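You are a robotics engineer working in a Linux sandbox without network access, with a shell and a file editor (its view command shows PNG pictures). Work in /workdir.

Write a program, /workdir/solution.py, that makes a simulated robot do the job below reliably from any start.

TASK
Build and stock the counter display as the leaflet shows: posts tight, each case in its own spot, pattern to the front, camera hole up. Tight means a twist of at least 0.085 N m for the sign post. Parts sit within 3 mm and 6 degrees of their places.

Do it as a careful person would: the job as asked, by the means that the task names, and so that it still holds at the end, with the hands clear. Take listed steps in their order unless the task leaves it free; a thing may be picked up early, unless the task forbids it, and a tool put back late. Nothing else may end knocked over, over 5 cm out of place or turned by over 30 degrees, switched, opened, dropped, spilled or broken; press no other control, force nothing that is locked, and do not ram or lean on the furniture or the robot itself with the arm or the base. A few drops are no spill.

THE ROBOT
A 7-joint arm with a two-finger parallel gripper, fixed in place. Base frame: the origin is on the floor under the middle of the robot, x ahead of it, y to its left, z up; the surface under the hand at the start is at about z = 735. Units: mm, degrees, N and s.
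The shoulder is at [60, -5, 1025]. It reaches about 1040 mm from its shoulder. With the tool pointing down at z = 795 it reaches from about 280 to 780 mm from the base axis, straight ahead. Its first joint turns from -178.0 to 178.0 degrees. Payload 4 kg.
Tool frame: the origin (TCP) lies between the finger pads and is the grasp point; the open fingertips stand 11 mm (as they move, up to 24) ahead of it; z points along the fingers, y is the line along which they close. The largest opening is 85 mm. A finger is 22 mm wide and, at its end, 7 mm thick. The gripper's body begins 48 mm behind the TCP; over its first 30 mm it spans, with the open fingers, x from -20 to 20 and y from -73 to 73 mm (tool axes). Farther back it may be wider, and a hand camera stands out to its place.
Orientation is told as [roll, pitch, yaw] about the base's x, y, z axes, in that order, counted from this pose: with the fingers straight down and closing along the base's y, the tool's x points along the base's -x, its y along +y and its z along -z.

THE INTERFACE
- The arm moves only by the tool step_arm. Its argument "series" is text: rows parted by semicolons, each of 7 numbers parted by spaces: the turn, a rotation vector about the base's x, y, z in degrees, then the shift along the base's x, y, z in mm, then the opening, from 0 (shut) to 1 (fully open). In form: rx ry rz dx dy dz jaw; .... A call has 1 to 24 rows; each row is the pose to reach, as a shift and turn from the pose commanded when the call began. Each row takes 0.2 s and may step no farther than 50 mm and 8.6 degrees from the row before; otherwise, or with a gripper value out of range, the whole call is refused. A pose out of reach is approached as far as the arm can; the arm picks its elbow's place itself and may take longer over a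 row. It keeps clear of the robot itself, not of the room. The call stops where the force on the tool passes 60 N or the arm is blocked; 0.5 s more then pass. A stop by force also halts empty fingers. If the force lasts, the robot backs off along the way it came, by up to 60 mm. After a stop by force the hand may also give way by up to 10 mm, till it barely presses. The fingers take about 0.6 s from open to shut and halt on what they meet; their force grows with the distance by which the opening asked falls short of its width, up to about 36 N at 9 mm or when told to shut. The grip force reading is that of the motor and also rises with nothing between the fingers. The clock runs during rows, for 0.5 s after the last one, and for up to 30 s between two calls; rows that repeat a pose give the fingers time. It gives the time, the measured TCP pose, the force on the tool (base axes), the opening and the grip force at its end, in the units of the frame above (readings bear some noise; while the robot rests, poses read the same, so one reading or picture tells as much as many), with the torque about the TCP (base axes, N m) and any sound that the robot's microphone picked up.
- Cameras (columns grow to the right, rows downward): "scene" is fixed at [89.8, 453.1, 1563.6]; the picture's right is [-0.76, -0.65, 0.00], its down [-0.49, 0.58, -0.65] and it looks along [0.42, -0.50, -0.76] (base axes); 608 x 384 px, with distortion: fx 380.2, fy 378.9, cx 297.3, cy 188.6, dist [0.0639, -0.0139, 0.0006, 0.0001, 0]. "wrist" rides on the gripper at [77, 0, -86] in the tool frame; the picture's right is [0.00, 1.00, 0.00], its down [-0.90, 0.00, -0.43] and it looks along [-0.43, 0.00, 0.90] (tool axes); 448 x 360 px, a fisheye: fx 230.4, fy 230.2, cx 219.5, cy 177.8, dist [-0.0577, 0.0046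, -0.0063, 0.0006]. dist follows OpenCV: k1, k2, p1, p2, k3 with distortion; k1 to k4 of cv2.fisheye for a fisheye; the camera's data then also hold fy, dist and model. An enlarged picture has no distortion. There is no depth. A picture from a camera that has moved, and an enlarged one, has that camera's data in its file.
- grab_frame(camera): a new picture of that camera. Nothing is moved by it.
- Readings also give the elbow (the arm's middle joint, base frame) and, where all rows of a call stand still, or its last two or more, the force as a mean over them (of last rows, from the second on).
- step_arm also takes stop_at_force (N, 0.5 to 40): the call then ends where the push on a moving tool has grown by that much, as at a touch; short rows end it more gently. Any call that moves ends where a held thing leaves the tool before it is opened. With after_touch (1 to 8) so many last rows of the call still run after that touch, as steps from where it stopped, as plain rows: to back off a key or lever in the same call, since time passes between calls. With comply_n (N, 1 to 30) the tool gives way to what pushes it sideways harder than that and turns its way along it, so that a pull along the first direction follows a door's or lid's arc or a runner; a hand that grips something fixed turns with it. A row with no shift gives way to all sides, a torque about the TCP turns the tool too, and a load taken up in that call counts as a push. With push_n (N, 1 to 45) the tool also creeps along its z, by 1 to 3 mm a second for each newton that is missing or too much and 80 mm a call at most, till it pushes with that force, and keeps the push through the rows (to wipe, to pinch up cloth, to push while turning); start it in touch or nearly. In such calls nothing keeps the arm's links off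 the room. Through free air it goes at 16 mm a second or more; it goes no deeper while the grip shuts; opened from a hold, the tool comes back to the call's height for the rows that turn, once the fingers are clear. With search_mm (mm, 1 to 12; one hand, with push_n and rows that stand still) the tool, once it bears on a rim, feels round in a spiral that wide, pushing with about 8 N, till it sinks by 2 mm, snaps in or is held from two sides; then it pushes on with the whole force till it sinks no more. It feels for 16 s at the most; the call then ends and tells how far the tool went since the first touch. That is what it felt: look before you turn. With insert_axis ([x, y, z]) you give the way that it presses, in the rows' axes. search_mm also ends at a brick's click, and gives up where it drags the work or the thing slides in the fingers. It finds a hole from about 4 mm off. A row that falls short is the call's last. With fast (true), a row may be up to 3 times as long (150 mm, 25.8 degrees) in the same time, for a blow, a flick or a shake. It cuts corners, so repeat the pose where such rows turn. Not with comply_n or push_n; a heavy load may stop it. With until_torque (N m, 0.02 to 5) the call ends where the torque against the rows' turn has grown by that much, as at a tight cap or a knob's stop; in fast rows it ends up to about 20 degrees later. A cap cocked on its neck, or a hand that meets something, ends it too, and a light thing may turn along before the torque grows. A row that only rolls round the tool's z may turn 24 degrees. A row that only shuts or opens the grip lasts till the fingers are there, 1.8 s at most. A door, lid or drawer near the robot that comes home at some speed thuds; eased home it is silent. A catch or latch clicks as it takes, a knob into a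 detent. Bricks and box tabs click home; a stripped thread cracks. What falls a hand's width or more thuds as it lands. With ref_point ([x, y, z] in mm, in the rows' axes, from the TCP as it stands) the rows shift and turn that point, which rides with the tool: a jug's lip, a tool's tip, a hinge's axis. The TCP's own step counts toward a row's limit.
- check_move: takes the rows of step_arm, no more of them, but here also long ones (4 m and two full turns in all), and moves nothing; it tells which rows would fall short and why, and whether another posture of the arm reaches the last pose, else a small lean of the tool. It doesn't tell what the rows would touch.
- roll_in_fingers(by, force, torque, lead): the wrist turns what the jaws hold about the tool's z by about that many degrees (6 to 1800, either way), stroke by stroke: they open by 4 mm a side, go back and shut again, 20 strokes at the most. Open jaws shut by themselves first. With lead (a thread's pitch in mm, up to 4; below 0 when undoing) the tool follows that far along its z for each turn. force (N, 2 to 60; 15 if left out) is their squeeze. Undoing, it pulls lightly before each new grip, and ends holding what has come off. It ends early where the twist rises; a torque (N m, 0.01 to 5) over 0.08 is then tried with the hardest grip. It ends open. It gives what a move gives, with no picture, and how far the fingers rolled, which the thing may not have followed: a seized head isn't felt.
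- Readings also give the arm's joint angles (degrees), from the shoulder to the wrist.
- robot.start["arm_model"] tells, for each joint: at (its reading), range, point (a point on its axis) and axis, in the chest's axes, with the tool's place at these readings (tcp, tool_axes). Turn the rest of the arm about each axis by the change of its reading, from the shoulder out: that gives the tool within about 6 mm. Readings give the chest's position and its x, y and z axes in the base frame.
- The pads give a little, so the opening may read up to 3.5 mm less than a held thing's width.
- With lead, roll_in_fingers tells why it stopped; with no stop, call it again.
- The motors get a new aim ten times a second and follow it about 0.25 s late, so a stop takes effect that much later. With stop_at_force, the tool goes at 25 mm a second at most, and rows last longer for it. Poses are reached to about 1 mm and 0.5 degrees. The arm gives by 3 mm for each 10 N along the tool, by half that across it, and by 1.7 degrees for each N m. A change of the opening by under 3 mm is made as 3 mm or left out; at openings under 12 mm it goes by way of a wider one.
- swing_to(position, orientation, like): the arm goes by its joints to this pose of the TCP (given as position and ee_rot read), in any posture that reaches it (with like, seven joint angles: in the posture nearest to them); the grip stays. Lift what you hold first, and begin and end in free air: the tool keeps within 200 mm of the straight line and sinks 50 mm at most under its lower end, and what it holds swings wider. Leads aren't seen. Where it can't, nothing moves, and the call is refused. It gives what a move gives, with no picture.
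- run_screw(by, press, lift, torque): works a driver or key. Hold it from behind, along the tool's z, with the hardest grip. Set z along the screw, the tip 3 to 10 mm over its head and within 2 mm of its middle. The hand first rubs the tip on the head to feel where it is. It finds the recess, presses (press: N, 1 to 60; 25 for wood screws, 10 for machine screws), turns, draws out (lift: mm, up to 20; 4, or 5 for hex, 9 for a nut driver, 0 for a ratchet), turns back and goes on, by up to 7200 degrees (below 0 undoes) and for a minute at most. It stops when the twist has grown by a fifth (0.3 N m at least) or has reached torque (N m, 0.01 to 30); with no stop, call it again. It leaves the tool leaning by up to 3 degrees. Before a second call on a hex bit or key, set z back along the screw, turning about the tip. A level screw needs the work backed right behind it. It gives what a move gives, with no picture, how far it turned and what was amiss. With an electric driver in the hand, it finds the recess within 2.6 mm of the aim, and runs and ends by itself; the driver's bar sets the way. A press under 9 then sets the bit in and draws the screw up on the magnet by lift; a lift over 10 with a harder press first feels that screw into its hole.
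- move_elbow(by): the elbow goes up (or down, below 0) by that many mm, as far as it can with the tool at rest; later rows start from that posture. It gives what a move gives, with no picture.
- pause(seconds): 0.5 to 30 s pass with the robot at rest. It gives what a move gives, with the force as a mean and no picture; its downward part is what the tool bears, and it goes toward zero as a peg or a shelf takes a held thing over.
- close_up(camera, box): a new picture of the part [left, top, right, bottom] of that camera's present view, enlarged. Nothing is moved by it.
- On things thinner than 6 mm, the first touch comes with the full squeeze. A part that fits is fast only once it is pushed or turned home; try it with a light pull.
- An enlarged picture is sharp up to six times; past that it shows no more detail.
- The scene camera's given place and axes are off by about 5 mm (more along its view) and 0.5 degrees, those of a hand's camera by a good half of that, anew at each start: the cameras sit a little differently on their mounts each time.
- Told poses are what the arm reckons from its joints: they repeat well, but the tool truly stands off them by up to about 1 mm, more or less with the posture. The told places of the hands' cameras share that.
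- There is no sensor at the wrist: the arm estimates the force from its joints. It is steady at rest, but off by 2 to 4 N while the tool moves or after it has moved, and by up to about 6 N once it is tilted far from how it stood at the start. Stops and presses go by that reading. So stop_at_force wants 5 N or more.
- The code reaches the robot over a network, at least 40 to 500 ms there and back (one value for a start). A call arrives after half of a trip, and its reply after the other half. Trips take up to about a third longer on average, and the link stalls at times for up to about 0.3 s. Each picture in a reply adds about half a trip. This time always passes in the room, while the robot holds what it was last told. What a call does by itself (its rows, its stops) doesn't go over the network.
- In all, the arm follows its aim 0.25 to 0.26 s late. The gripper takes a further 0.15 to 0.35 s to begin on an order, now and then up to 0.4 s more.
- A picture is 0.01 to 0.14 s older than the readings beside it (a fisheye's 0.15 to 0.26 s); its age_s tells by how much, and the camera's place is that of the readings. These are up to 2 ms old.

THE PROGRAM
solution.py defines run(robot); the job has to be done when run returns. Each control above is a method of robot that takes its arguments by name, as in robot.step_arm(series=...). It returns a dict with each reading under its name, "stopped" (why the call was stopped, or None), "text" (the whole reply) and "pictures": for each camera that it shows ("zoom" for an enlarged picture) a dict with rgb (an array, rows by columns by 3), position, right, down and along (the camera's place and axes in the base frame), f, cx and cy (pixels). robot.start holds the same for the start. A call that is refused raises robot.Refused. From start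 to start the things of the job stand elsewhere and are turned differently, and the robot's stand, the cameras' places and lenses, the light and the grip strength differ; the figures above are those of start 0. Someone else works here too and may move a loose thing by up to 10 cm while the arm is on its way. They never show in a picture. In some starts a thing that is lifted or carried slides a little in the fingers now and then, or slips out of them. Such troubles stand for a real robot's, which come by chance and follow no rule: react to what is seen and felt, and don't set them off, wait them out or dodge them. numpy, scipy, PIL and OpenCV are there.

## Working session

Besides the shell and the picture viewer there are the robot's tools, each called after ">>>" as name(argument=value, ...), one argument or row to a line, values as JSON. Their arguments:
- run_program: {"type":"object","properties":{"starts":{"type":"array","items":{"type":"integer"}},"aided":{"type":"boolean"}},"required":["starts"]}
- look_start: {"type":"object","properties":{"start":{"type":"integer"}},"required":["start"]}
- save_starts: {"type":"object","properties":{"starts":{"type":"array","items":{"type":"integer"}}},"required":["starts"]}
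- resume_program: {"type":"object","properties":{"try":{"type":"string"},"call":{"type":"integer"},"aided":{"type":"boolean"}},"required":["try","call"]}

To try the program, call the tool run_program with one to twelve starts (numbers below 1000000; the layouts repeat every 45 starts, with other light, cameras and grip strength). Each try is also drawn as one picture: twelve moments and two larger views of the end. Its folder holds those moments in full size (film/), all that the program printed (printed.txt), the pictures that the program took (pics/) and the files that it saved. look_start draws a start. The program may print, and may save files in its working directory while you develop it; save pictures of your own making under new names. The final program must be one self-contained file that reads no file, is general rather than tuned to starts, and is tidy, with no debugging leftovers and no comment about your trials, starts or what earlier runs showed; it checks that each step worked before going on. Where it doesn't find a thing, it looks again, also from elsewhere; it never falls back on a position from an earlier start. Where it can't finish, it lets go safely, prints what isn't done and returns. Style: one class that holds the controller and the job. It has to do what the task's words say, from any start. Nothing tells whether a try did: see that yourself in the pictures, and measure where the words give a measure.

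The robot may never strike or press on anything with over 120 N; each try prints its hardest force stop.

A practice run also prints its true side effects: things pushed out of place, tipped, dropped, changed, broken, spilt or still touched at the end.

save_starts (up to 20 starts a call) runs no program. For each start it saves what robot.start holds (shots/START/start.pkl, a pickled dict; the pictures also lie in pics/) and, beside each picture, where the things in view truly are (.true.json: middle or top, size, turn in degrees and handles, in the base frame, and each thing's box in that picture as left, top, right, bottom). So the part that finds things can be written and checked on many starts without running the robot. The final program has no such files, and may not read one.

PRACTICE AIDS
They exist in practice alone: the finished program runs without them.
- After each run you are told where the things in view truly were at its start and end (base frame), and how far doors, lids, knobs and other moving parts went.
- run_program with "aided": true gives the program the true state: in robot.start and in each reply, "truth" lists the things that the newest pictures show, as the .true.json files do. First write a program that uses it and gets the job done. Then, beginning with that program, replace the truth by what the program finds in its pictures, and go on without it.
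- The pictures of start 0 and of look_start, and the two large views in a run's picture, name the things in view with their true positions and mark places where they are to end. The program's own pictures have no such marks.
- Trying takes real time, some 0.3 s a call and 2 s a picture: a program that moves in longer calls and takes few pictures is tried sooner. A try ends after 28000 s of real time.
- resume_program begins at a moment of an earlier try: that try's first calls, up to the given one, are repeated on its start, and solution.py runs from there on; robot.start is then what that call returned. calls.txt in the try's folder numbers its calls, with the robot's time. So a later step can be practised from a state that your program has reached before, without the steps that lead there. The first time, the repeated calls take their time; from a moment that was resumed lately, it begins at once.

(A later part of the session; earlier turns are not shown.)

```bash
cd /workdir/dev/src; cat a_geom.py b_shapes.py
```

```text
"""Builds and stocks the counter display in the order of its leaflet.

The wrist camera is calibrated on the plinth. Every part is found by its colour and outline and is
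measured by laying a model of its edges on close-ups: before it is taken, in the hand just above
its seat, and after it is let go. Grips and routes are chosen against a box model of the bench.
Lengths are in mm and angles in degrees. A part's x runs along its length, its y to its back.
"""
from contextlib import suppress
from itertools import product
from types import SimpleNamespace

import cv2
import numpy as np
from numpy.linalg import inv, norm
from scipy.optimize import least_squares, linear_sum_assignment
from scipy.sparse.csgraph import dijkstra
from scipy.spatial import ConvexHull
from scipy.spatial.transform import Rotation

DOWN = np.diag([-1.0, 1.0, -1.0, 1.0])
UP = np.array([0.0, 0.0, 1.0])
UPPER_ARM, FOREARM, WRIST = 420.8, 314.3, 309.4
FULL_OPENING = 85.0
BENCH, MAT = 735.0, 741.0


# ---------------------------------------------------------------- poses and boxes

def pose(shift=(0, 0, 0), turn=(0, 0, 0)):
    """The 4 x 4 pose (or a stack of them) of a shift and a rotation vector."""
    shift, turn = np.broadcast_arrays(np.array(shift, float), np.array(turn, float))
    out = np.tile(np.eye(4), shift.shape[:-1] + (1, 1))
    out[..., :3, :3] = Rotation.from_rotvec(np.radians(turn)).as_matrix()
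    out[..., :3, 3] = shift
    return out


def turn_of(frame):
    return Rotation.from_matrix(frame[..., :3, :3]).as_rotvec(degrees=True)


def raised(frame, by):
    return pose((0, 0, by)) @ frame


def levelled(frame, height, top=0.0):
    """The pose stood upright at a height, under the point that lies so far up its z."""
    return pose((*apply(frame, top * UP)[:2], height), np.degrees(np.arctan2(frame[1, 0], frame[0, 0])) * UP)


def apply(frame, points):
    return np.asarray(points, float) @ frame[:3, :3].T + frame[:3, 3]


def unit(vectors):
    return vectors / (norm(vectors, axis=-1, keepdims=True) + 1e-12)


def dot(a, b):
    return (a * b).sum(-1)


def angle(a, b):
    return np.degrees(np.arccos(np.clip(dot(unit(a), unit(b)), -1, 1)))


def coordinates(tool, near):
    """Place, lean about x and y, and yaw of a tool pose; the yaw is counted nearest to near."""
    lean = unit(np.cross(-UP, tool[:3, 2])) * angle(-UP, tool[:3, 2])
    level = pose(turn=-lean) @ tool @ DOWN
    yaw = np.degrees(np.arctan2(level[1, 0], level[0, 0]))
    return np.r_[tool[:3, 3], lean[:2], yaw + 360 * round((near - yaw) / 360)]


def tool_pose(coords):
    coords = np.array(coords, float)
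    return pose(coords[..., :3], coords[..., 3:] * (1, 1, 0)) @ pose(turn=coords[..., 3:] * UP) @ DOWN


def box(low, high):
    """A box as five rows: its three axes, its middle and its half sides."""
    low, high = np.array(low, float), np.array(high, float)
    return np.vstack([np.eye(3), (low + high) / 2, np.abs(high - low) / 2])


def moved(frame, boxes):
    """The boxes as seen from outside a frame, or from outside each of a stack of frames."""
    frame = frame[..., None, :, :]
    rows = boxes[:, :4] @ np.swapaxes(frame[..., :3, :3], -1, -2)
    rows[..., 3, :] += frame[..., :3, 3]
    return np.concatenate([rows, np.broadcast_to(boxes[:, 4:], rows[..., :1, :].shape)], -2)


def clearance(frames, moving, fixed, enough=25.0):
    """For each frame, the least gap between the boxes that ride on it and the fixed ones."""
    riding = moved(frames, moving)
    spans = [(np.abs(b[..., :3, :]) * b[..., 4, :, None]).sum(-2) for b in (riding, fixed)]
    apart = np.abs(riding[:, :, None, 3] - fixed[:, 3]) - spans[0][:, :, None] - spans[1]
    frame, i, j = np.nonzero(apart.max(-1) < enough)
    a, b = riding[frame, i], fixed[j]
    crossed = np.cross(a[:, :3, None], b[:, None, :3]).reshape(-1, 9, 3)
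    crossed = np.where(norm(crossed, axis=2, keepdims=True) > 1e-3, unit(crossed), UP)
    axes = np.concatenate([a[:, :3], b[:, :3], crossed], 1)
    gaps = np.abs(dot(axes, (a - b)[:, None, 3]))
    for side in (a, b):
        gaps -= dot(np.abs(axes @ np.swapaxes(side[:, :3], 1, 2)), side[:, None, 4])
    least = np.full(len(frames), enough)
    np.minimum.at(least, frame, gaps.max(1))
    return least


def hidden(points, eye, boxes, pad=0.0, behind_only=False):
    """Which points the boxes hide from the eye."""
    origin = dot(boxes[:, :3], (eye - boxes[:, 3])[:, None])
    ray = np.einsum('mij,nj->nmi', boxes[:, :3], points - eye) + 1e-9
    half = np.maximum(boxes[:, 4] + pad, 0.01)
    a, b = (-half - origin) / ray, (half - origin) / ray
    enter, leave = np.minimum(a, b).max(2), np.maximum(a, b).min(2)
    return ((enter < leave) & (enter > 0) & ((leave if behind_only else enter) < 1)).any(1)


# ---------------------------------------------------------------- the hand

def fingertip(opening):
    """How far the fingertips stand ahead of the TCP."""
    return np.sqrt(57.5 ** 2 - (opening / 2 - 5.7) ** 2) - 33


def link(a, b, width, radius=6.0):
    """The box of a finger link between two joints given as (y, z)."""
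    a, b = np.r_[0.0, a], np.r_[0.0, b]
    along = unit(b - a)
    half = width, radius, (norm(b - a) + radius) / 2
    return np.array([(1, 0, 0), np.cross(along, (1, 0, 0)), along, (a + b) / 2, half])


def drum(radius, low, high):
    bar = box((-radius, -0.41 * radius, low), (radius, 0.41 * radius, high))
    return list(moved(pose(turn=np.outer([0, 45, 90, 135], UP)), bar[None])[:, 0])


def hand_boxes(opening):
    """The gripper, its camera and the wrist in the tool frame."""
    pad, tip = opening / 2, fingertip(opening)
    knuckle = (pad + 25.2, tip - 50.5)
    crank = (np.interp(opening, (0, 12, 24, 85), (55, 57.5, 59.5, 62)),
             np.interp(opening, (0, 12, 24, 85), (-63, -66, -70, -87)))
    finger = np.array([box((-11, pad, tip - 37.5), (11, pad + 7, tip)),
                       box((-7.5, pad + 7, tip - 46), (7.5, pad + 13.3, tip - 6.5)),
                       link((pad + 8, tip - 38), knuckle, 13), link(knuckle, crank, 13),
                       link(crank, (30.6, -93), 17.5), link((13.2, -77.5), (pad + 7.5, tip - 44), 19.5)])
    body = [box((-14, -28, -70), (14, 28, -48)), box((-26, -42, -102), (26, 42, -70)),
            box((-52, -17, -120), (0, 17, -84)), box((0, -15, -130), (55, 15, -98)),
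            box((62, -14, -120), (98, 14, -82)), box((0, -47, -180), (77, 47, -142))]
    return np.array([*finger, *moved(pose(turn=(0, 0, 180)), finger), *body,
                     *drum(38, -142, -100), *drum(46, -260, -142), box((-60, -60, -360), (60, 60, -260))])


# ---------------------------------------------------------------- the parts

def oblong(x, y, z, at=(0, 0)):
    return np.array([(-x, -y, z), (x, -y, z), (x, y, z), (-x, y, z)], float) + (*at, 0)


def ring(radius, z, at=(0, 0), sides=24):
    turns = np.arange(sides) * 2 * np.pi / sides
    return np.c_[at[0] + radius * np.cos(turns), at[1] + radius * np.sin(turns), np.full(sides, z)]


def block(x, y, low, high, at=(0, 0)):
    return np.vstack([oblong(x, y, low, at), oblong(x, y, high, at)])


def rod(at, *profile):
    return np.vstack([ring(radius, z, at) for radius, z in profile])


def pin(x, y, foot):
    return rod((x, y), (3, foot), (3, foot + 5), (1.9, foot + 7))


def rounded(x, low, high, radius, y, inset=0.0):
    """An upright oblong with round corners."""
    turns = np.radians(np.arange(0, 91, 15))
    arc = (radius - inset) * np.c_[np.cos(turns), np.sin(turns)]
    top = np.vstack([arc + (x - radius, 0), (arc * (-1, 1))[::-1] - (x - radius, 0)])
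    rim = np.vstack([top + (0, high - radius), (0, low + radius) - top])
    return np.c_[rim[:, 0], np.full(len(rim), y), rim[:, 1]]


def solid_edges(points):
    hull = ConvexHull(points)
    normals = hull.equations[:, :3]
    return [(*points[np.intersect1d(hull.simplices[i], hull.simplices[j])], normals[i], normals[j])
            for i, near in enumerate(hull.neighbors) for j in near
            if i < j and normals[i] @ normals[j] < 0.9999]


def shape(solids, details=(), openings=(), step=2.0, most=200, bulk=None, **facts):
    """A model: boxes round its convex solids, and points on its edges with both face normals."""
    edges = [edge for points in (*solids, *details) for edge in solid_edges(points)]
    for loop in openings:
        face = unit(np.cross(loop[1] - loop[0], loop[2] - loop[1]))
        edges += [(a, b, face, face) for a, b in zip(loop, np.roll(loop, 1, 0))]
    samples, owed = [], 0.0
    for a, b, one, other in edges:
        count, owed = divmod(owed + min(norm(b - a) / step, most), 1)
        samples += [(a + (b - a) * (k + 0.5) / count, unit(b - a), one, other) for k in range(int(count))]
    solids = solids if bulk is None else [*solids, bulk]
    boxes = np.array([box(points.min(0), points.max(0)) for points in solids])
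    every = np.vstack(solids)
    corners = np.array(list(product(*zip(every.min(0), every.max(0)))))
    return SimpleNamespace(edges=np.array(samples), boxes=boxes, corners=corners, step=step, **facts)


SIDES = (-1, 1)
COLUMNS = (-100.4, 0.0, 100.4)
HOLDER_PINS = [x + 28 * side for x in COLUMNS for side in SIDES]
FRONT_ROW, BACK_ROW, POST_ROW, CARD_ROW = -30.0, 28.0, 71.0, -68.0
RISER_X, POST_X, CARD_X = 150.4, 85.0, 75.0
RISER_TOP, SHELF_TOP, HOLDER_FLOOR, SHOULDER, SLOT_DEPTH = 60.0, 10.0, 8.0, 235.0, 10.0

SHAPES = {
    'plinth': shape(
        [block(160, 85, -18, 0)],
        [pin(x, FRONT_ROW, 0) for x in HOLDER_PINS]
        + [pin(RISER_X * i, BACK_ROW + 13 * j, 0) for i, j in product(SIDES, SIDES)]
        + [rod((POST_X * i, POST_ROW), (3, 0), (3, 13), (2.3, 14)) for i in SIDES],
        [oblong(30.7, 2, 0, (CARD_X * i, CARD_ROW)) for i in SIDES], step=3.0, face=(160, 85, 0)),
    'tray': shape([block(100, 100, -16, 0)], step=3.0, face=(100, 100, 0)),
    'rack': shape([block(54, 145, -21, 0)], step=3.0, face=(54, 145, 0)),
    'post': shape(
        [rod((0, 0), (6.9, 16), (6.9, SHOULDER)), rod((0, 0), (3, SHOULDER), (3, SHOULDER + 19), (1.2, SHOULDER + 22))],
        [], [ring(8.8, 16)], step=0.8, most=30, face=(7, 7, SHOULDER), bulk=block(9, 9, 0, 16)),
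    'riser': shape([block(23, 9, 0, RISER_TOP)], [pin(13 * i, 0, RISER_TOP) for i in SIDES],
                   step=1.5, face=(23, 9, RISER_TOP)),
    'shelf': shape(
        [block(160, 22.75, 0, SHELF_TOP)], [pin(x, 0, SHELF_TOP) for x in HOLDER_PINS],
        [ring(3.6, SHELF_TOP, (RISER_X * i, 13 * j)) for i, j in product(SIDES, SIDES)],
        face=(160, 23, SHELF_TOP)),
    'holder': shape([block(47.3, 11.75, 0, 26)], [], [oblong(43.8, 6.55, 26)], face=(47.3, 11.75, 26)),
    'sign': shape(
        [block(77.5, 2.5, 0, 50)] + [rod((POST_X * i, 0), (7.5, 0), (7.5, 30)) for i in SIDES], [],
        [ring(4, 30, (POST_X * i, 0)) for i in SIDES], face=(77.5, 2.5, 50)),
    'case': shape(
        [np.vstack([rounded(42.7, 0, 149, 12, y, inset)
                    for y, inset in ((5.7, 0), (-1.2, 0), (-3, 0.35), (-4.4, 1.3), (-5.35, 2.8), (-5.7, 4.5))])],
        [], [ring(3, 149, (-9.4, 0))], face=(42.7, 5.7, 149)),
    'card': shape([block(30, 1.5, 0, 46)], step=1.5, face=(30, 1.5, 46)),
}

# Bounds of log(red / green) and log(blue / green).
TINTS = {'wood': (0.1, 0.48, -0.75, -0.15), 'purple': (0.12, 1.2, 0.1, 1.2), 'white': (-0.12, 0.12, -0.15, 0.15),
         'orange': (0.5, 1.6, -3.0, -0.45), 'yellow': (-0.05, 0.4, -3.0, -0.75), 'red': (0.55, 2.5, -0.45, 0.15),
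         'green': (-3.0, -0.3, -2.0, -0.22), 'teal': (-3.0, -0.3, -0.2, 0.22), 'blue': (-3.0, -0.1, 0.35, 3.0)}
```

```bash
cd /workdir/dev/src; cat c_vision.py d_job.py
```

```text
# ---------------------------------------------------------------- pictures

def project(view, points):
    local = apply(inv(view.camera), points)
    off = np.hypot(local[..., 0], local[..., 1]) + 1e-9
    if view.dist is None:
        scale = 1 / np.maximum(local[..., 2], 1e-3)
    else:
        slant = np.arctan2(off, local[..., 2])
        bent = np.minimum(slant, 1.2) ** 2
        scale = slant * np.polyval(np.r_[view.dist[::-1], 1], bent) / off
    return view.centre + view.focal * local[..., :2] * scale[..., None]


def inside(view, pixels, margin=3):
    return ((pixels > margin) & (pixels < np.array(view.image.shape[1::-1]) - 1 - margin)).all(-1)


def sample(image, pixels):
    return cv2.remap(image, np.clip(pixels, -9, 999).astype(np.float32), None, cv2.INTER_CUBIC,
                     borderMode=cv2.BORDER_REPLICATE)


def tinted(colours, name):
    red, green, blue = np.moveaxis(np.log(np.maximum(colours, 0) + 8), -1, 0)
    r0, r1, b0, b1 = TINTS[name]
    return (r0 < red - green) & (red - green < r1) & (b0 < blue - green) & (blue - green < b1) & (green > 3.4)


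def favour(view, colour):
    """How much an edge counts at each pixel: most beside the colour that is looked for."""
    if colour not in view.maps:
        wanted = tinted(view.image, colour) if colour else np.ones(view.image.shape[:2])
        wanted = cv2.morphologyEx(wanted.astype(np.float32), cv2.MORPH_OPEN, np.ones((2, 2)))
        view.maps[colour] = 0.25 + 0.75 * cv2.dilate(wanted, np.ones((7, 7)))
    return view.maps[colour]


def plan_view(view, level, middle, reach, cell):
    """The picture as it would lie on a level plane, and where it covers that plane."""
    ticks = np.arange(-round(reach / cell), round(reach / cell) + 1) * cell
    x, y = np.meshgrid(middle[0] + ticks, middle[1] + ticks)
    pixels = project(view, np.dstack([x, y, np.full_like(x, level)]))
    return sample(view.image, pixels), inside(view, pixels, 1)


def spot(view, face, colour, foot, middle, reach, count):
    """Likely poses of an upright part, from the colour and the four sides of its top face."""
    cell = float(np.clip(face[1] / 8, 1.3, 3.0))
    image, covered = plan_view(view, foot + face[2], middle, reach + face[0], cell)
    image = cv2.GaussianBlur(image, (0, 0), 0.7)
    slopes = [cv2.Sobel(np.log(np.maximum(image, 0) + 25), -1, *d) / 8 for d in ((1, 0), (0, 1))]
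    layers = np.dstack([dot(slopes[0], slopes[0]), dot(slopes[1], slopes[1]), dot(*slopes), tinted(image, colour)])
    layers = (layers * covered[..., None]).astype(np.float32)
    size, mid = len(layers), len(layers) // 2
    long, short = round(face[0] / cell), round(face[1] / cell)
    peaks = []
    for yaw in np.arange(0, 180, np.clip(130 / long, 2.5, 6)):
        back = cv2.getRotationMatrix2D((mid, mid), float(yaw), 1.0)
        xx, yy, xy, tint = cv2.split(cv2.warpAffine(layers, back, (size, size)))
        c, s = back[0, :2]
        along = np.sqrt(np.abs(c * c * xx + s * s * yy + 2 * c * s * xy))
        across = np.sqrt(np.abs(xx + yy - along ** 2))
        sides = []
        for own, other, axis, offset, span in ((along, across, 1, long, (1, 2 * short - 1)),
                                               (across, along, 0, short, (2 * long - 1, 1))):
            edge = np.maximum(own - 1.5 * other, 0)
            edge = cv2.blur(cv2.dilate(edge / (edge + 0.03), np.ones((3, 3))), span)
            sides += [np.roll(edge, offset * side, axis) for side in SIDES]
        score = (np.prod(np.array(sides) + 0.1, 0) ** 0.25 - 0.1) * cv2.blur(tint, (2 * long - 1, 2 * short - 1))
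        for row, column in np.argwhere((score == cv2.dilate(score, np.ones((7, 7)))) & (score > 0.22)):
            place = back[:, :2].T @ (column - mid, row - mid) * cell
            peaks.append((score[row, column], *(place + middle[:2]), yaw))
    found = []
    for _, x, y, yaw in sorted(peaks, reverse=True):
        if len(found) < count and all(norm(other[:2, 3] - (x, y)) > face[1] + 3 for other in found):
            found.append(pose((x, y, foot), yaw * UP))
    return found


def edge_profiles(view, points, tangents, reach, colour):
    """Edge strength in the picture across each model edge, and the way in which a point's pixel moves."""
    pixels = project(view, points)
    along = unit(project(view, points + 0.05 * tangents) - pixels)
    across = along[:, ::-1] * (1, -1)
    slope = np.stack([dot(project(view, points + 0.05 * axis) - pixels, across) / 0.05 for axis in np.eye(3)], 1)
    ticks = np.arange(-2 * reach - 3, 2 * reach + 4) / 2
    line = pixels[:, None] + ticks[:, None] * across[:, None]
    colours = np.mean([sample(view.image, line + k * along[:, None]) for k in (-2, -0.7, 0.7, 2)], 0)
    strength = norm(colours[:, 4:] - colours[:, :-4], axis=2) / 2
    left, mid, right = strength[:, :-2], strength[:, 1:-1], strength[:, 2:]
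    peak = (mid >= left) & (mid > right) & (mid > 1.8) & inside(view, line[:, 3:-3], 1)
    offsets = ticks[3:-3] + 0.25 * (left - right) / np.minimum(left - 2 * mid + right, -1e-6)
    return peak * mid * sample(favour(view, colour), line[:, 3:-3]) ** 2, offsets, slope


def nearest_edges(view, points, tangents, gate, colour):
    """For each model point: how far off (mm) the picture's edge lies, which way, and how surely."""
    scale = view.focal[0] / norm(points - view.camera[:3, 3], axis=1)
    gates = np.maximum(gate * scale, 1.3)
    peaks, offsets, slope = edge_profiles(view, points, tangents, int(gates.max() * 1.5) + 1, colour)
    votes = np.sqrt(peaks) * np.exp(-(offsets / gates[:, None]) ** 2) * (np.abs(offsets) < 1.5 * gates[:, None])
    best = np.arange(len(points)), votes.argmax(1)
    gain = norm(slope, axis=1)
    trust = (votes[best] > 0) * peaks[best] / (peaks[best] + 3) / (0.12 ** 2 + (0.3 / gain) ** 2)
    return offsets[best] / gain, slope / gain[:, None], trust, gates / gain


def leverage(frame, points, directions):
    """How far the points move along their directions for each shift and turn of a frame."""
    local = directions @ frame[:3, :3]
    return np.c_[local, np.radians(np.cross(apply(inv(frame), points), local))]


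def robust_step(rows, offsets, trust, gates, so_far, spread):
    """The least-squares step that brings the edges together, heedless of stray matches."""
    step, prior = np.zeros(len(spread)), 1 / np.array(spread, float) ** 2
    for power in (1, 1, 2, 2):
        weights = trust / (1 + (2.5 * (rows @ step - offsets) / gates) ** 2) ** power
        step = np.linalg.solve(rows.T @ (rows * weights[:, None]) + np.diag(prior),
                               rows.T @ (weights * offsets) - prior * so_far)
    return step


def edge_maps(view, radius, colour):
    """For each of eight directions, the strongest edge of that direction within a radius of each pixel."""
    if 0 not in view.maps:
        dx, dy = (cv2.Sobel(view.image, -1, *d) / 8 for d in ((1, 0), (0, 1)))
        xx, yy, xy = dot(dx, dx), dot(dy, dy), dot(dx, dy)
        turns = np.arange(8, dtype=np.float32)[:, None, None] * np.float32(np.pi / 4)
        across = np.sqrt(np.abs((xx + yy - (xx - yy) * np.cos(turns)) / 2 - xy * np.sin(turns)))
        strength = np.maximum(across - np.roll(across, 4, 0) - 0.5, 0)
        view.maps[0] = strength / (strength + 5)
    if (radius, colour) not in view.maps:
        square = np.ones((2 * (radius // 2) + 1,) * 2)
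        view.maps[radius, colour] = np.array([cv2.GaussianBlur(cv2.dilate(layer, square), (0, 0), radius / 2)
                                              for layer in view.maps[0] * favour(view, colour)])
    return view.maps[radius, colour]


def wide_step(view, points, tangents, frame, spread, colour):
    """The shift and turn, out of many tried within the spread, that puts most model edges on edges."""
    points, tangents = points[::len(points) // 350 + 1], tangents[::len(points) // 350 + 1]
    pixels = project(view, points)
    along = project(view, points + 0.05 * tangents) - pixels
    layers = np.rint(np.arctan2(along[:, 1], along[:, 0]) * 8 / np.pi).astype(int) % 8
    motion = np.array([project(view, apply(frame @ pose(step[:3], step[3:]) @ inv(frame), points)) - pixels
                       for step in np.diag(spread) / 10]) * 10
    scale = np.sqrt((motion ** 2).sum(axis=(0, 2)).mean())
    chance, best = np.random.default_rng(0), np.zeros((1, 6))
    for width in (1.3, 0.6, 0.3, 0.15, 0.07):
        maps = edge_maps(view, 2 ** int(np.clip(np.log2(0.4 * width * scale), 0, 4)), colour)
        tries = np.vstack([best, best[chance.integers(len(best), size=1500)] + width * chance.normal(size=(1500, 6))])
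        at = np.clip(np.rint(pixels + np.tensordot(tries, motion, 1)), 0, np.array(maps.shape[:0:-1]) - 1).astype(int)
        scores = maps[layers, at[..., 1], at[..., 0]].mean(1) - 0.003 * dot(tries, tries)
        best = tries[np.argsort(-scores)[:int(200 * width)]]
    return best[0] * spread


# ---------------------------------------------------------------- the job

def handling(depth, entry, turns=(0, 180), yaws=(0, 180), offsets=(0,), leans=(0,), cants=(0,), shorts=(0.4,),
             pick_cants=(0,), squeeze=12.0, bias=0.0, wobble=0.4):
    """How a kind of part may be held and set down.

    depth: how far the fingertips reach below its top. entry: how far above its seat it meets its pins or slot.
    turns: the ways round in which it fits. yaws, offsets, leans: of the hand on the part.
    cants, shorts: how far it may be tipped, and how far above its seat it may be, when it is let go.
    bias: how far behind the middle of its slot it enters best. wobble: how far it may tip or twist between the pads.
    """
    return SimpleNamespace(**locals())


def both_ways(*values):
    return (0, *values, *(-value for value in values))


HANDLING = {
    'post': handling(36, 14, turns=range(0, 360, 15), yaws=range(0, 360, 30)),
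    'riser': handling(20, 7, yaws=(0, 90, 180, 270)),
    'shelf': handling(8.3, 7, offsets=both_ways(12, 24), leans=both_ways(6), pick_cants=both_ways(3, 6)),
    'holder': handling(13, 7, offsets=both_ways(12, 24), leans=both_ways(7, 14), cants=both_ways(4, 8, 10, 12)),
    'sign': handling(22, 24, turns=(0,)),
    'case': handling(22, 18, turns=(0,), offsets=(33,), leans=both_ways(7, 14, 21), cants=both_ways(2, 3.5, 5, 6),
                     shorts=(1, 5), bias=-1.0, wobble=2.0),
    'card': handling(16, SLOT_DEPTH, turns=(0,), yaws=(90, 270), leans=both_ways(17, 22, 28, 36, 44),
                     cants=both_ways(3, 6), shorts=(1.5,), squeeze=2.0),
}


def leaflet():
    """The leaflet's steps: kind, colour, seat on the plinth, and the earlier steps whose parts carry it."""
    steps = []

    def add(kind, colour, place, on=(), yaw=0):
        steps.append(SimpleNamespace(kind=kind, colour=colour, seat=pose(place, yaw * UP), on=list(on),
                                     part=None, turned=0.0))
        return steps[-1]

    deck = RISER_TOP + SHELF_TOP
    posts = [add('post', None, (POST_X * side, POST_ROW, 0)) for side in SIDES]
    risers = [add('riser', 'white', (RISER_X * side, BACK_ROW, 0), yaw=90) for side in SIDES]
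    shelf = add('shelf', 'wood', (0, BACK_ROW, RISER_TOP), risers)
    back = [add('holder', 'purple', (x, BACK_ROW, deck), [shelf]) for x in COLUMNS]
    front = [add('holder', 'purple', (x, FRONT_ROW, 0)) for x in COLUMNS]
    add('sign', 'purple', (0, POST_ROW, SHOULDER), posts)
    for holder, colour in zip(back + front, CASE_COLOURS):
        add('case', colour, holder.seat[:3, 3] + HOLDER_FLOOR * UP, [holder])
    for side, colour in zip(SIDES, ('yellow', 'red')):
        add('card', colour, (CARD_X * side, CARD_ROW, -SLOT_DEPTH))
    return steps


CASE_COLOURS = ('teal', 'orange', 'yellow', 'white', 'blue', 'green')
# What the tray holds, on its own pins and in its own slots.
TRAY = [('post', None, pose((-80, 60, 0))), ('post', None, pose((-20, 60, 0))),
        ('sign', 'purple', pose((60, 0, 0), -90 * UP)),
        ('card', 'yellow', pose((-55, -75, -SLOT_DEPTH))), ('card', 'red', pose((-55, -25, -SLOT_DEPTH)))]
RACK = [('case', None, pose((0, y, -15))) for y in range(-125, 126, 50)]
LOOSE = {'shelf': ('wood', 1), 'riser': ('white', 2), 'holder': ('purple', 6)}
# How far a part may be off from where it is expected: shifts and turns in its own frame.
SPREADS = {'post': (1, 1, 0.7, 0.7, 0.7, 0.01), 'sign': (1.5, 1.5, 1, 1.5, 0.2, 1), 'card': (1.5, 1.5, 1, 4, 0.2, 1),
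           'case': (1.5, 1.5, 0.8, 2, 0.1, 1), 'riser': (2, 2, 2, 2, 2, 2), 'shelf': (2, 2, 1.5, 0.3, 0.5, 1),
           'holder': (2.5, 2.5, 3, 2.5, 2.5, 2)}
STAND_SPREADS = [(1.5, 1.5, 0.5, 0.03, 0.03, 0.5)]
LET_GO = 7.0
THREAD, PITCH, TIGHT = 6.0, 1.25, 0.125
NUDGES = [(0, 0), (0, 0), (0, 0.9), (0, -0.9), (0.9, 0), (-0.9, 0)]
SURVEY_LEVEL = 1100.0
LOOK_LEANS = [(0, 0)] + [lean for by in (15, -15, 30, -30) for lean in ((by, 0), (0, by))]
GOOD_FIT, SURE_FIT = 0.6, 0.76
```

```bash
cd /workdir/dev/src; cat e_class.py
```

```text
class DisplayBuilder:
    """The controller and the job. A step that goes wrong raises RuntimeError and is tried again."""

    def __init__(self, robot):
        self.robot = robot
        self.reading = robot.start
        self.opening = FULL_OPENING
        self.steps = leaflet()
        self.parts = []
        self.plinth = self.tray = self.rack = self.held = None
        self.deck = MAT + 18
        self.grip = np.eye(4)
        self.keep_out = [box((-1500, -1500, 0), (1500, 1500, MAT))]
        points = np.array(robot.start['arm_model']['point'])
        self.shoulder = robot.start['chest position'] + np.r_[points[0, :2], points[1, 2]] @ robot.start['chest axes']
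        self.keep_out.append(box(self.shoulder - (50, 50, 400), self.shoulder + 50))
        self.mount_error = np.eye(4)
        self.lens = self.as_view(robot.start['pictures']['wrist'])
        self.mount = inv(self.tool) @ self.lens.camera

    # ------------------------------------------------------------ the arm

    @property
    def tool(self):
        turn = Rotation.from_euler('xyz', self.reading['ee_rot'], degrees=True).as_rotvec(degrees=True)
        return pose(self.reading['position'], turn) @ DOWN

    def bearing(self, points):
        offset = points - self.shoulder
        return np.degrees(np.arctan2(offset[..., 1], offset[..., 0]))

    def posture(self, tools):
        """Joint angles with the elbow up, and the strain: 0 for an easy pose, over 1 for one out of reach."""
        pointing = tools[..., :3, 2]
        wrist = tools[..., :3, 3] - WRIST * pointing
        line, reach = unit(wrist - self.shoulder), norm(wrist - self.shoulder, axis=-1, keepdims=True)
        out = np.clip((UPPER_ARM ** 2 - FOREARM ** 2 + reach ** 2) / (2 * reach), -UPPER_ARM, UPPER_ARM)
        upper = out * line + np.sqrt(UPPER_ARM ** 2 - out ** 2) * unit(UP - line * line[..., 2:])
        fore = wrist - self.shoulder - upper
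        bend = angle(fore, pointing)
        roll = np.degrees(np.arctan2(dot(fore, tools[..., :3, 1]), dot(fore, tools[..., :3, 0])))
        pitch = angle(upper, UP) * np.sign(dot(upper[..., :2], line[..., :2]))
        joints = np.stack([self.bearing(wrist), pitch, 0 * bend, angle(upper, fore), 0 * bend, bend, roll], -1)
        reach = reach[..., 0]
        strain = np.max([(258 - reach) / 20, (reach - 700) / 28, (bend - 104) / 10, (np.abs(roll) - 155) / 18], 0)
        return joints, np.maximum(strain, 0)

    def unwound(self, tool, roll=None):
        """A tool pose's coordinates, with the yaw counted as the last joint has to turn for it."""
        joints = self.posture(tool)[0]
        return coordinates(tool, joints[0] + 180 + (joints[6] if roll is None else roll))

    def here(self):
        return self.unwound(self.tool, self.reading['joint angles'][6])

    def command(self, name, **arguments):
        try:
            self.reading = getattr(self.robot, name)(**arguments)
        except self.robot.Refused as refusal:
            raise RuntimeError(f'{name} was refused: {refusal}') from None
        return self.reading['stopped']

    def send(self, shifts, turns, **options):
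        rows = [(*turn, *shift, self.opening / FULL_OPENING) for shift, turn in zip(shifts, turns)]
        return self.command('step_arm', series=';'.join(' '.join(f'{v:.3f}' for v in row) for row in rows), **options)

    def follow(self, start, goal, pace, **options):
        """Goes straight from one set of coordinates to another, at about pace mm a row. Tells what stopped it."""
        rows = max(norm((goal - start)[:3]) / pace, norm((goal - start)[3:]) / min(5.0, 0.4 * pace))
        legs = int(rows / 21) + 1
        share = np.linspace(0, 1, int(rows / legs) + 2)
        if not options:
            share = share ** 2 * (3 - 2 * share)
        for leg in range(legs):
            tools = tool_pose(start + np.outer((leg + np.r_[share, 1, 1]) / legs, goal - start))
            stop = self.send(tools[1:, :3, 3] - tools[0, :3, 3], turn_of(tools[1:] @ inv(tools[0])), **options)
            if stop:
                return stop
        return None

    def slide(self, goal, pace=8.0, **options):
        """A short straight move. Tells what stopped it."""
        start = self.here()
        return self.follow(start, coordinates(goal, start[5]), pace, **options)

    def move(self, goal, pace=8.0):
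        """A short straight move that nothing should stop."""
        stop = self.slide(goal, pace)
        if stop:
            raise RuntimeError(f'a move was stopped: {stop}')

    def trim(self, goal):
        """Comes down to a pose, always by the same run-up, until the lag of the joints is allowed for."""
        point = (0, 0, 0) if self.held is None else self.grip[:3, 3]
        aside = unit(np.cross(UP, goal[:3, 3] - self.shoulder))
        run_up = np.outer((1.5, 1.5, 0, 0, 0, 0, 0, 0), aside) + np.outer((8, 8, 7, 5, 3, 1.5, 0, 0), UP)
        self.move(raised(goal, 8))
        for repeat in range(5):
            miss = apply(goal, point) - apply(self.tool, point)
            if repeat and norm(miss[:2]) < 0.35:
                break
            stop = self.send(miss + run_up, 0 * run_up)
            if stop:
                raise RuntimeError(f'a move was stopped: {stop}')

    def sink(self, goal, pace, force):
        """Goes down to a pose, or until a touch, with no turn. Tells how far above it the tool stays."""
        point = (0, 0, 0) if self.held is None else self.grip[:3, 3]
        way = apply(goal, point) - apply(self.tool, point)
        shares = np.r_[np.linspace(0, 1, min(int(norm(way) / pace), 21) + 2)[1:], 1]
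        self.send(np.outer(shares, way), np.zeros((len(shares), 3)), stop_at_force=force)
        return (self.tool - goal)[2, 3]

    def set_jaws(self, opening):
        self.opening = float(np.clip(opening, 0, FULL_OPENING))
        self.send(np.zeros((2, 3)), np.zeros((2, 3)))

    # ------------------------------------------------------------ routes

    def obstacles(self, *but):
        boxes = [moved(part.pose, part.shape.boxes) for part in self.parts
                 if not any(part is other for other in but)]
        return np.concatenate([self.keep_out, *boxes])

    def load(self):
        """The boxes that ride on the tool."""
        hand = hand_boxes(self.reading['grip_width'])
        return hand if self.held is None else np.concatenate([hand, moved(self.grip, self.held.shape.boxes)])

    def waypoints(self, start, goal):
        """The two ends, points over them and nearer to the arm, and points before the display."""
        points = [start, goal]
        places = [] if self.plinth is None else apply(self.plinth.pose, list(product((-260, 0, 260), (-130, -200), [0])))
        places = [np.r_[place[:2], max(start[2], goal[2]) + rise] for place in places for rise in (0, 60, 160)]
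        for end, rise, pull in product((start, goal), (0, 25, 50, 90, 140, 200, 270, 350), (0, 80)):
            places.append(end[:3] + rise * UP + pull * unit((self.shoulder - end[:3]) * (1, 1, 0)))
        points += [np.r_[place, (start + share * (goal - start))[3:]] for place in places for share in (0, 0.5, 1)]
        points = np.array(points)
        return points[np.sort(np.unique(points.round(1), axis=0, return_index=True)[1])]

    def best_route(self, start, goal):
        """The corners of the cheapest free way, or None. A leg is checked only once a way wants to use it."""
        load, obstacles = self.load(), self.obstacles(self.held)
        ends = tool_pose([start, goal])
        least_gap = min(4.0, clearance(ends, load, obstacles).min() - 0.5)
        most_strain = max(1.0, self.posture(ends)[1].max() + 0.05)

        def tolls(coords):
            tools = tool_pose(coords)
            gaps, strain = clearance(tools, load, obstacles), self.posture(tools)[1]
            allowed = (gaps >= least_gap) & (strain <= most_strain)
            return np.where(allowed, 0.15 * (25 - gaps) ** 2 + 15 * strain ** 2, np.inf)

        points = self.waypoints(start, goal)
        points = points[np.isfinite(tolls(points))]
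        lengths = norm((points[:, None] - points) * (1, 1, 1, 3, 3, 1), axis=2)
        costs = 25 + lengths * (1.1 + np.add.outer(*[tolls(points)] * 2) / 40)
        checked, best, best_cost = set(), None, np.inf
        for turn in range(1500 if least_gap > -3 else 0):
            totals, before = dijkstra(costs, indices=1, return_predecessors=True)
            if totals[0] >= best_cost or (best is not None and turn > 80):
                break
            way = [0]
            while way[-1] != 1:
                way.append(before[way[-1]])
            for a, b in {tuple(sorted(leg)) for leg in zip(way, way[1:])} - checked:
                toll = tolls(np.linspace(points[a], points[b], int(lengths[a, b] / 10) + 2)).sum()
                costs[a, b] = costs[b, a] = 25 + lengths[a, b] + toll
                checked.add((a, b))
            if costs[way[:-1], way[1:]].sum() < best_cost - 1e-6:
                best, best_cost = points[way], costs[way[:-1], way[1:]].sum() - 1e-6
        return best

    def travel(self, goal):
        """Goes to a pose by a route that keeps the hand and what it holds clear of the bench."""
        start, goal = self.here(), self.unwound(goal)
        if norm(goal - start) < 0.3:
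            return
        way = self.best_route(start, goal)
        if way is None:
            raise RuntimeError('there is no free route')
        for corner in way[1:]:
            stop = self.follow(coordinates(self.tool, start[5]), corner, 30.0 if self.held is None else 18.0)
            if stop:
                raise RuntimeError(f'the way was stopped: {stop}')
            start = corner
            if abs(self.reading['joint angles'][2]) > 30 and abs(self.reading['joint angles'][6]) < 140:
                self.command('move_elbow', by=150)

    def raise_elbow(self):
        """Rises over the bench and takes up the posture that the planning assumes."""
        self.move(raised(self.tool, max(0.0, SURVEY_LEVEL + 20 - self.tool[2, 3])), 25.0)
        bearing = float(self.bearing(self.tool[:3, 3]))
        for aside, reach, roll in product((0, 20, -20), (400, 450), (0, 60, -60, 120, -120)):
            if abs(self.reading['joint angles'][2]) < 20 and self.reading['joint angles'][1] > 0:
                return
            place = apply(pose(self.shoulder, (bearing + aside) * UP), (reach, 0, SURVEY_LEVEL + 20 - self.shoulder[2]))
            yaw = (bearing + aside + roll) % 360 - 180
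            with suppress(RuntimeError):
                self.command('swing_to', position=place.tolist(), orientation=[0.0, 0.0, yaw],
                             like=self.posture(tool_pose((*place, 0, 0, yaw)))[0].tolist())

    # ------------------------------------------------------------ looking

    def as_view(self, picture):
        left, _, right = np.linalg.svd(np.c_[picture['right'], picture['down'], picture['along']])
        told = pose(picture['position'])
        told[:3, :3] = left @ right
        return SimpleNamespace(
            told=told, camera=told @ self.mount_error, centre=np.array([picture['cx'], picture['cy']]),
            focal=np.array([picture['f'], picture.get('fy', picture['f'])]),
            dist=np.array(picture['dist']) if picture.get('model') == 'fisheye' else None,
            image=cv2.GaussianBlur(np.asarray(picture['rgb'], np.float32), (0, 0), 0.7), maps={},
            hand=moved(self.tool, hand_boxes(self.reading['grip_width'])))

    def wide_view(self):
        return self.as_view(self.robot.grab_frame(camera='wrist')['pictures']['wrist'])

    def close_view(self, points, margin=10):
        """A close-up that takes in the points."""
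        self.lens.camera = self.tool @ self.mount @ self.mount_error
        pixels = project(self.lens, points)
        size = np.array(self.lens.image.shape[1::-1])
        half = np.clip(np.ptp(np.clip(pixels, 0, size), axis=0).max() / 2 + margin, 38, 125)
        middle = np.clip((pixels.min(0) + pixels.max(0)) / 2, half + 1, size - half - 1)
        frame = np.r_[middle - half, middle + half].astype(int).tolist()
        return self.as_view(self.robot.close_up(camera='wrist', box=frame)['pictures']['zoom'])

    def vantage(self, point, distance, used=(), lowest=0.0, subject=None):
        """A free pose nearby from which the camera looks down on a point, away from the used poses."""
        eye_in_tool, obstacles = self.mount[:3, 3], self.obstacles(self.held)
        options = []
        for yaw, lean, stretch in product(range(0, 360, 30), LOOK_LEANS, (1, 1.2, 1.5, 1.9)):
            tool = tool_pose((0, 0, 0, *lean, yaw))
            sight = pose(turn=(0, -10, 0))[:3, 2] * distance * stretch
            tool[:3, 3] = point - tool[:3, :3] @ (eye_in_tool + sight)
            options.append((tool, 0.6 * norm(lean) + 40 * (stretch - 1)))
        tools, costs = map(np.array, zip(*options))
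        joints, strain = self.posture(tools)
        eyes = (tools @ self.mount)[:, :3, 3]
        costs += 0.08 * np.abs(joints[:, 6] - self.reading['joint angles'][6]) + 0.3 * angle(eyes - point, UP)
        costs += 30 * strain ** 2 + 1e3 * (strain > 0.8) + 1e3 * (tools[:, 2, 3] < lowest)
        costs += 1e3 * (clearance(tools, self.load(), obstacles) < 20)
        costs += 60 * hidden(eyes, point + 5 * UP, self.obstacles(self.held, subject), 4.0)
        for other in used:
            costs += np.maximum(30 - angle(eyes - point, (other @ self.mount)[:3, 3] - point), 0) * 3
        if costs.min() >= 1e3:
            raise RuntimeError('there is no place to look from')
        return tools[costs.argmin()]

    def outline(self, view, members, change):
        """Points, tangents and weights of the members' edges that the view shows."""
        eye, found, strangers = view.camera[:3, 3], [], self.obstacles(*members)[1:]
        for part in members:
            frame, edges = change @ part.pose, part.shape.edges
            sight = unit(apply(inv(frame), eye) - edges[:, 0])
            one, other = dot(sight, edges[:, 2]) > 0.07, dot(sight, edges[:, 3]) > 0.07
            fold = dot(edges[:, 2], edges[:, 3])
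            edges = edges[np.where((fold < 0.8) | (fold > 0.99999), one | other, one ^ other)]
            points = apply(frame, edges[:, 0])
            shown = inside(view, project(view, points), 5) & ~hidden(points, eye, view.hand, 1.0)
            shown &= ~hidden(points, eye, moved(frame, part.shape.boxes), -0.2, True)
            others = [moved(change @ other.pose, other.shape.boxes) for other in members if other is not part]
            shown &= ~hidden(points, eye, np.concatenate([strangers, *others]), -0.7)
            found.append(np.c_[points, edges[:, 1] @ frame[:3, :3].T, np.full(len(points), part.shape.step / 15)][shown])
        found = np.vstack(found)
        stride = len(found) // 700 + 1
        return found[::stride, :3], found[::stride, 3:6], found[::stride, 6] * stride

    def fit(self, views, members, spread, frame=None, search=True):
        """The move that lays the members' edges on the views, and the share of the edges that it found."""
        frame = members[0].pose if frame is None else frame
        spread, total = np.array(spread, float), np.zeros(6)
        colour = members[0].colour if len(members) == 1 and members[0].colour != 'wood' else None
        if search:
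            points, tangents, _ = self.outline(views[0], members, np.eye(4))
            if len(points) > 12:
                total = wide_step(views[0], points, tangents, frame, spread, colour)
        change = frame @ pose(total[:3], total[3:]) @ inv(frame)
        outlines = [(view, inv(change), *self.outline(view, members, change)) for view in views]
        outlines = [outline for outline in outlines if len(outline[2]) > 12]
        if not outlines:
            return np.eye(4), 0.0
        for gate in (1.6, 1.0, 0.7, 0.5, 0.5):
            matches = []
            for view, back, points, tangents, weights in outlines:
                points, tangents = apply(change @ back, points), tangents @ (change @ back)[:3, :3].T
                offsets, directions, trust, gates = nearest_edges(view, points, tangents, gate, colour)
                matches.append((leverage(change @ frame, points, directions), offsets, trust * weights, gates))
            rows, offsets, trust, gates = map(np.concatenate, zip(*matches))
            total += robust_step(rows, offsets, trust, gates, total, spread)
            change = frame @ pose(total[:3], total[3:]) @ inv(frame)
        return change, float(np.mean((trust > 0) & (np.abs(offsets) < 0.8 * gates)))

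    def family(self, part):
        """The part and all that it carries."""
        return [part] + [member for other in self.parts if other.carrier is part for member in self.family(other)]

    def shift(self, part, change):
        for member in self.family(part):
            member.pose = change @ member.pose

    def measure(self, part, views, *spreads, whole=False, least=GOOD_FIT, **options):
        """Brings a part's pose up to date if the views show it, searching ever wider while the fit is poor."""
        change, share = np.eye(4), -1.0
        for spread in spreads:
            if share < 0.85:
                wider = self.fit(views, self.family(part) if whole else [part], spread, **options)
                change, share = wider if wider[1] > share + 0.03 else (change, share)
        if share >= least:
            self.shift(part, change)
        return share >= least
```

```bash
cd /workdir/dev/src; cat f_1find.py f_2plan.py
```

```text
    # ------------------------------------------------------------ finding things

    @staticmethod
    def new_part(kind, colour, place, carrier=None):
        return SimpleNamespace(kind=kind, colour=colour, shape=SHAPES[kind], pose=place, carrier=carrier, share=0.0)

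    def new_stand(self, kind, place, contents):
        """The tray or the rack, and after it the parts that stand in it."""
        stand = self.new_part(kind, 'wood', place)
        return [stand] + [self.new_part(name, colour, place @ spot_, stand) for name, colour, spot_ in contents]

    def forget(self, part):
        self.parts = [other for other in self.parts if other is not part]

    def loose(self, kind):
        return [part for part in self.parts if part.kind == kind and part.carrier is None]

    def surest(self, view, options, spread=(3, 3, 3, 0.7, 0.7, 2.5)):
        """Of several guesses, each a list of parts, the one that fits the view best, moved to fit."""
        for members in options:
            change, share = self.fit([view], members, spread)
            for part in members:
                part.pose, part.share = change @ part.pose, share
        best = max(options, key=lambda members: members[0].share, default=None)
        return best if best and best[0].share >= SURE_FIT else None

    def find_plinth(self, view, middle, reach):
        guesses = spot(view, SHAPES['plinth'].face, 'wood', self.deck, middle, reach, 3)
        best = self.surest(view, [[self.new_part('plinth', 'wood', guess @ pose(turn=turn * UP))]
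                                  for guess in guesses for turn in (0, 180)])
        return best and best[0]

    def find_tray(self, view, middle, reach):
        guesses = spot(view, SHAPES['tray'].face, 'wood', self.deck - 2, middle, reach, 2)
        best = self.surest(view, [self.new_stand('tray', guess @ pose(turn=turn * UP), TRAY)
                                  for guess in guesses if norm((guess - self.plinth.pose)[:2, 3]) > 170
                                  for turn in (0, 90, 180, 270)])
        if best:
            self.tray = best[0]
            self.parts += best
            self.shift(self.tray, levelled(self.tray.pose, self.deck - 2) @ inv(self.tray.pose))
            leaflet_stand = box((-170, 0, 0), (230, 40, 305))[None]
            self.keep_out += list(moved(self.tray.pose @ pose((0, 150, -22), (-25, 0, 0)), leaflet_stand))

    def find_rack(self, view, middle, reach):
        """Finds the rack by one of its cases, trying that case in each slot."""
        for colour in ('teal', 'green', 'blue', 'yellow', 'orange'):
            for guess in spot(view, SHAPES['case'].face, colour, MAT + 6, middle, reach, 1):
                if guess[:3, 1] @ self.plinth.pose[:3, 1] < 0:
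                    guess = guess @ pose(turn=180 * UP)
                options = [self.new_stand('rack', guess @ inv(slot), RACK) for _, _, slot in RACK]
                self.surest(view, options, (5, 5, 3, 0.4, 0.4, 2.5))
                for members in sorted(options, key=lambda members: -members[0].share):
                    if members[0].share >= SURE_FIT and self.name_cases(view, members[1:]):
                        self.rack = members[0]
                        self.parts += members
                        return

    @staticmethod
    def name_cases(view, cases):
        """Names the cases by the colours of their tops. Tells whether each colour was there."""
        top = np.array(list(product(np.linspace(-30, 30, 13), (-3, 0, 3), [148])))
        colours = sample(view.image, np.array([project(view, apply(case.pose, top)) for case in cases]))
        votes = np.array([tinted(colours, name).mean(1) for name in CASE_COLOURS])
        names, columns = linear_sum_assignment(-votes)
        for name, column in zip(CASE_COLOURS, columns):
            cases[column].colour = name
        return votes[names, columns].min() > 0.3

    @staticmethod
    def settle(part):
        """Stands a loose part level on the mat or the bench, if it is nearly so."""
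        height = part.pose[2, 3]
        level = MAT if height > (MAT + BENCH) / 2 else BENCH
        if part.kind in LOOSE and angle(part.pose[:3, 2], UP) < 1.5 and abs(height - level) < 3:
            part.pose = levelled(part.pose, np.clip(height, level - 1.8, level + 1.2), part.shape.face[2])

    def find_loose(self, view, middle, reach, kinds=LOOSE):
        """Follows the loose parts round a place, forgets those that are gone and takes note of new ones."""
        for kind in kinds:
            for part in self.loose(kind):
                if norm(part.pose[:2, 3] - middle[:2]) < reach and part is not self.held:
                    shown = len(self.outline(view, [part], np.eye(4))[0])
                    if shown > 60 and not self.measure(part, [view], SPREADS[kind], least=SURE_FIT):
                        self.forget(part)
                    self.settle(part)
        for kind in kinds:
            colour, count = LOOSE[kind]
            missing = count - sum(part.kind == kind for part in self.parts)
            guesses = spot(view, SHAPES[kind].face, colour, MAT, middle, reach, count + 3) if missing > 0 else []
            fresh = [[self.new_part(kind, colour, guess)] for guess in guesses]
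            self.surest(view, fresh, SPREADS[kind] + np.array((1, 1, 0, 0, 0, 1)))
            for part, in sorted(fresh, key=lambda members: -members[0].share):
                free = clearance(part.pose[None], part.shape.boxes, self.obstacles(self.held)[1:])[0] > -4
                if part.share >= SURE_FIT and free and missing > 0:
                    self.settle(part)
                    self.parts.append(part)
                    missing -= 1

    def calibrate(self):
        """Finds how the camera truly sits on the hand, from views of the plinth all round."""
        sights = []
        for height, roll, lean in ((270, 0, 0), (180, -95, 0), (180, 95, 0), (230, 0, 24), (230, 0, -20)):
            bearing = self.bearing(self.plinth.pose[:3, 3])
            tool = tool_pose((*(self.plinth.pose[:3, 3] + height * UP), *pose(turn=bearing * UP)[:2, 0] * lean,
                              bearing + 180 + roll))
            self.travel(tool)
            view = self.close_view(apply(self.plinth.pose, self.plinth.shape.corners))
            change, share = self.fit([view], [self.plinth], (5, 5, 5, 1.5, 1.5, 1.5))
            if share < SURE_FIT:
                return False
            points = self.outline(view, [self.plinth], change)[0][::6]
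            sights.append((view, apply(inv(change @ self.plinth.pose), points), project(view, points)))

        def misses(x):
            for view, _, _ in sights:
                view.camera = view.told @ pose(x[:3], x[3:6])
            place = self.plinth.pose @ pose(x[6:9], x[9:])
            return np.concatenate([(project(view, apply(place, points)) - pixels).ravel()
                                   for view, points, pixels in sights] + [x / (5, 5, 5, .5, .5, .5, 9, 9, 9, 2, 2, 2)])

        best = least_squares(misses, np.zeros(12))
        self.mount_error = pose(best.x[:3], best.x[3:6])
        place = self.plinth.pose @ pose(best.x[6:9], best.x[9:])
        self.deck = place[2, 3]
        self.plinth.pose = levelled(place, self.deck)
        return np.sqrt(np.mean(best.fun ** 2)) < 1.0

    def start_up(self):
        """Finds the plinth, looking round the bench if need be, and calibrates the camera on it."""
        self.raise_elbow()
        bearing = self.bearing(self.tool[:3, 3])
        for aside in (0, 0, 35, -35, 70, -70, 0):
            place = apply(pose(self.shoulder, (bearing + aside) * UP), (420, 0, SURVEY_LEVEL + 20 - self.shoulder[2]))
            self.travel(tool_pose((*place, 0, 0, bearing + aside + 180)))
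            self.plinth = self.find_plinth(self.wide_view(), place, 450)
            if self.plinth:
                self.parts = [self.plinth]
                self.travel(pose((self.plinth.pose - self.tool)[:3, 3] * (1, 1, 0)) @ self.tool)
                if self.calibrate():
                    return
                self.move(raised(self.tool, SURVEY_LEVEL - self.tool[2, 3]), 25.0)
        raise RuntimeError('the plinth was not found')

    def find_again(self, stand):
        """Looks from well above for the plinth, the tray or the rack, which someone may have moved."""
        used = []
        for _ in range(3):
            used.append(self.vantage(stand.pose[:3, 3], 420, used, SURVEY_LEVEL - 30, stand))
            self.travel(used[-1])
            view, known = self.wide_view(), stand.pose
            for reaches in ([3], [20, 6, 3], [60, 20, 6, 3]):
                for reach in reaches:
                    change, share = self.fit([view], self.family(stand), (reach, reach, 0.1, 0.01, 0.01, reach / 5))
                    self.shift(stand, change)
                if share >= 0.68:
                    return
                self.shift(stand, known @ inv(stand.pose))
        raise RuntimeError(f'the {stand.kind} was not found')

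    def complete(self):
        counts = [sum(part.kind == kind for part in self.parts) >= count for kind, (_, count) in LOOSE.items()]
        return all(counts) and self.tray is not None and self.rack is not None

    def survey(self, enough):
        """Looks over the bench, patch by patch and then from other sides, until enough is known."""
        used = {}
        for patch in [*product((300, 0, -300), [-120]), *product((-300, 0, 300), [160])] * 3:
            if enough():
                return True
            middle = apply(self.plinth.pose, (*patch, 0))
            with suppress(RuntimeError):
                tool = self.vantage(middle, 400, used.setdefault(patch, []), SURVEY_LEVEL - 30)
                used[patch].append(tool)
                if self.tray is None and self.tool[2, 3] < SURVEY_LEVEL - 40:
                    self.move(raised(self.tool, SURVEY_LEVEL - self.tool[2, 3]), 25.0)
                self.travel(tool)
                if self.tray is None or self.rack is None:
                    view = self.wide_view()
                    if self.tray is None:
                        self.find_tray(view, middle, 260)
                    if self.rack is None:
                        self.find_rack(view, middle, 260)
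                self.find_loose(self.close_view(middle + ring(200, 0), 0), middle, 220)
        return enough()

    # ------------------------------------------------------------ choosing grips

    def seat(self, step):
        """Where a step's part belongs, following the play of the parts that carry it."""
        seat = self.plinth.pose @ step.seat
        if not step.on:
            return seat
        ends = np.outer(SIDES, (SHAPES[step.kind].face[0], 0, 0))
        carriers = step.on[0], step.on[-1]
        ends = np.array([apply(inv(seat) @ on.part.pose @ inv(on.seat) @ step.seat, end)
                         for on, end in zip(carriers, ends)])
        return seat @ pose(ends.mean(0) * (1, 1, 0), np.degrees((ends[1] - ends[0])[1] / norm(ends[1] - ends[0])) * UP)

    def difficulty(self, tools, width, *but):
        """The cost of working at each tool pose and of rising from it: near things and near the arm's limits."""
        tools = np.concatenate([raised(tools, by) for by in (0, 14, 32)])
        gaps = clearance(tools, hand_boxes(width + LET_GO), self.obstacles(*but)[1:], 12.0).reshape(3, -1).min(0)
        strain = self.posture(tools)[1].reshape(3, -1).max(0)
        return 0.25 * (12 - gaps) ** 2 + 60 * np.maximum(1 - gaps, 0) + 20 * strain ** 2 + 300 * (strain > 1)

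    def best_placing(self, step, part, hold, width):
        """The cost of the best way to set a part down, and the part's poses in the seat as it enters and ends."""
        rule = HANDLING[step.kind]
        turn, cant, short = np.array(list(product(rule.turns, rule.cants, rule.shorts))).T
        tipped = pose(turn=np.outer(cant, unit(np.cross(hold[:3, 1], UP))))
        lift = short + width / 2 * np.abs(np.sin(np.radians(cant)))
        aside = tipped[:, :3, 2] * (1, 1, 0) * (rule.entry - lift[:, None]) / 2
        round_ = pose(turn=np.outer(turn, UP))
        enter = round_ @ pose((0, rule.bias, rule.entry)) @ tipped
        end = round_ @ pose(np.outer(lift, UP) - aside) @ tipped
        tools = self.seat(step) @ end @ hold
        costs = self.difficulty(tools, width, part) + 0.8 * np.abs(cant) + 0.6 * short
        if step.kind == 'post':
            costs += 0.1 * np.abs(self.posture(tools)[0][:, 6] - 40)
        best = costs.argmin()
        return costs[best], SimpleNamespace(enter=enter[best], end=end[best], round=round_[best])

    def best_grip(self, step, part):
        """The tool pose at which to take a part, the hold that results, and the part's width between the pads."""
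        rule, face, options = HANDLING[part.kind], part.shape.face, []
        for yaw, offset, lean in product(rule.yaws, rule.offsets, rule.leans):
            width = 2 * face[1 if yaw % 180 == 0 else 0]
            height = face[2] - rule.depth + 11 * abs(np.sin(np.radians(lean)))
            grasp, back = pose(height * UP, yaw * UP) @ DOWN @ pose((offset, 0, 0)), pose(-fingertip(width) * UP)
            hold = grasp @ pose(turn=(0, lean, 0)) @ back
            cants = np.array(rule.pick_cants, float)
            lifts = (width / 2 + 7) * np.abs(np.sin(np.radians(cants)))
            tools = part.pose @ grasp @ pose(np.outer(-lifts, UP), np.outer(cants, (1, 0, 0))) @ inv(grasp) @ hold
            costs = self.difficulty(tools, width + 4, part) + 3 * np.abs(cants)
            costs += 0.08 * abs(offset) - 0.04 * offset + 0.2 * abs(lean)
            costs += 0.004 * np.abs(self.posture(tools)[0][:, 6] - self.reading['joint angles'][6])
            options.append((costs.min(), tools[costs.argmin()], hold, width))
        best_cost, best = np.inf, None
        for cost, tool, hold, width in sorted(options, key=lambda option: option[0]):
            if cost < best_cost:
                cost += self.best_placing(step, part, hold, width)[0]
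                if cost < best_cost:
                    best_cost, best = cost, SimpleNamespace(tool=tool, hold=hold, width=width, cost=cost)
        return best
```

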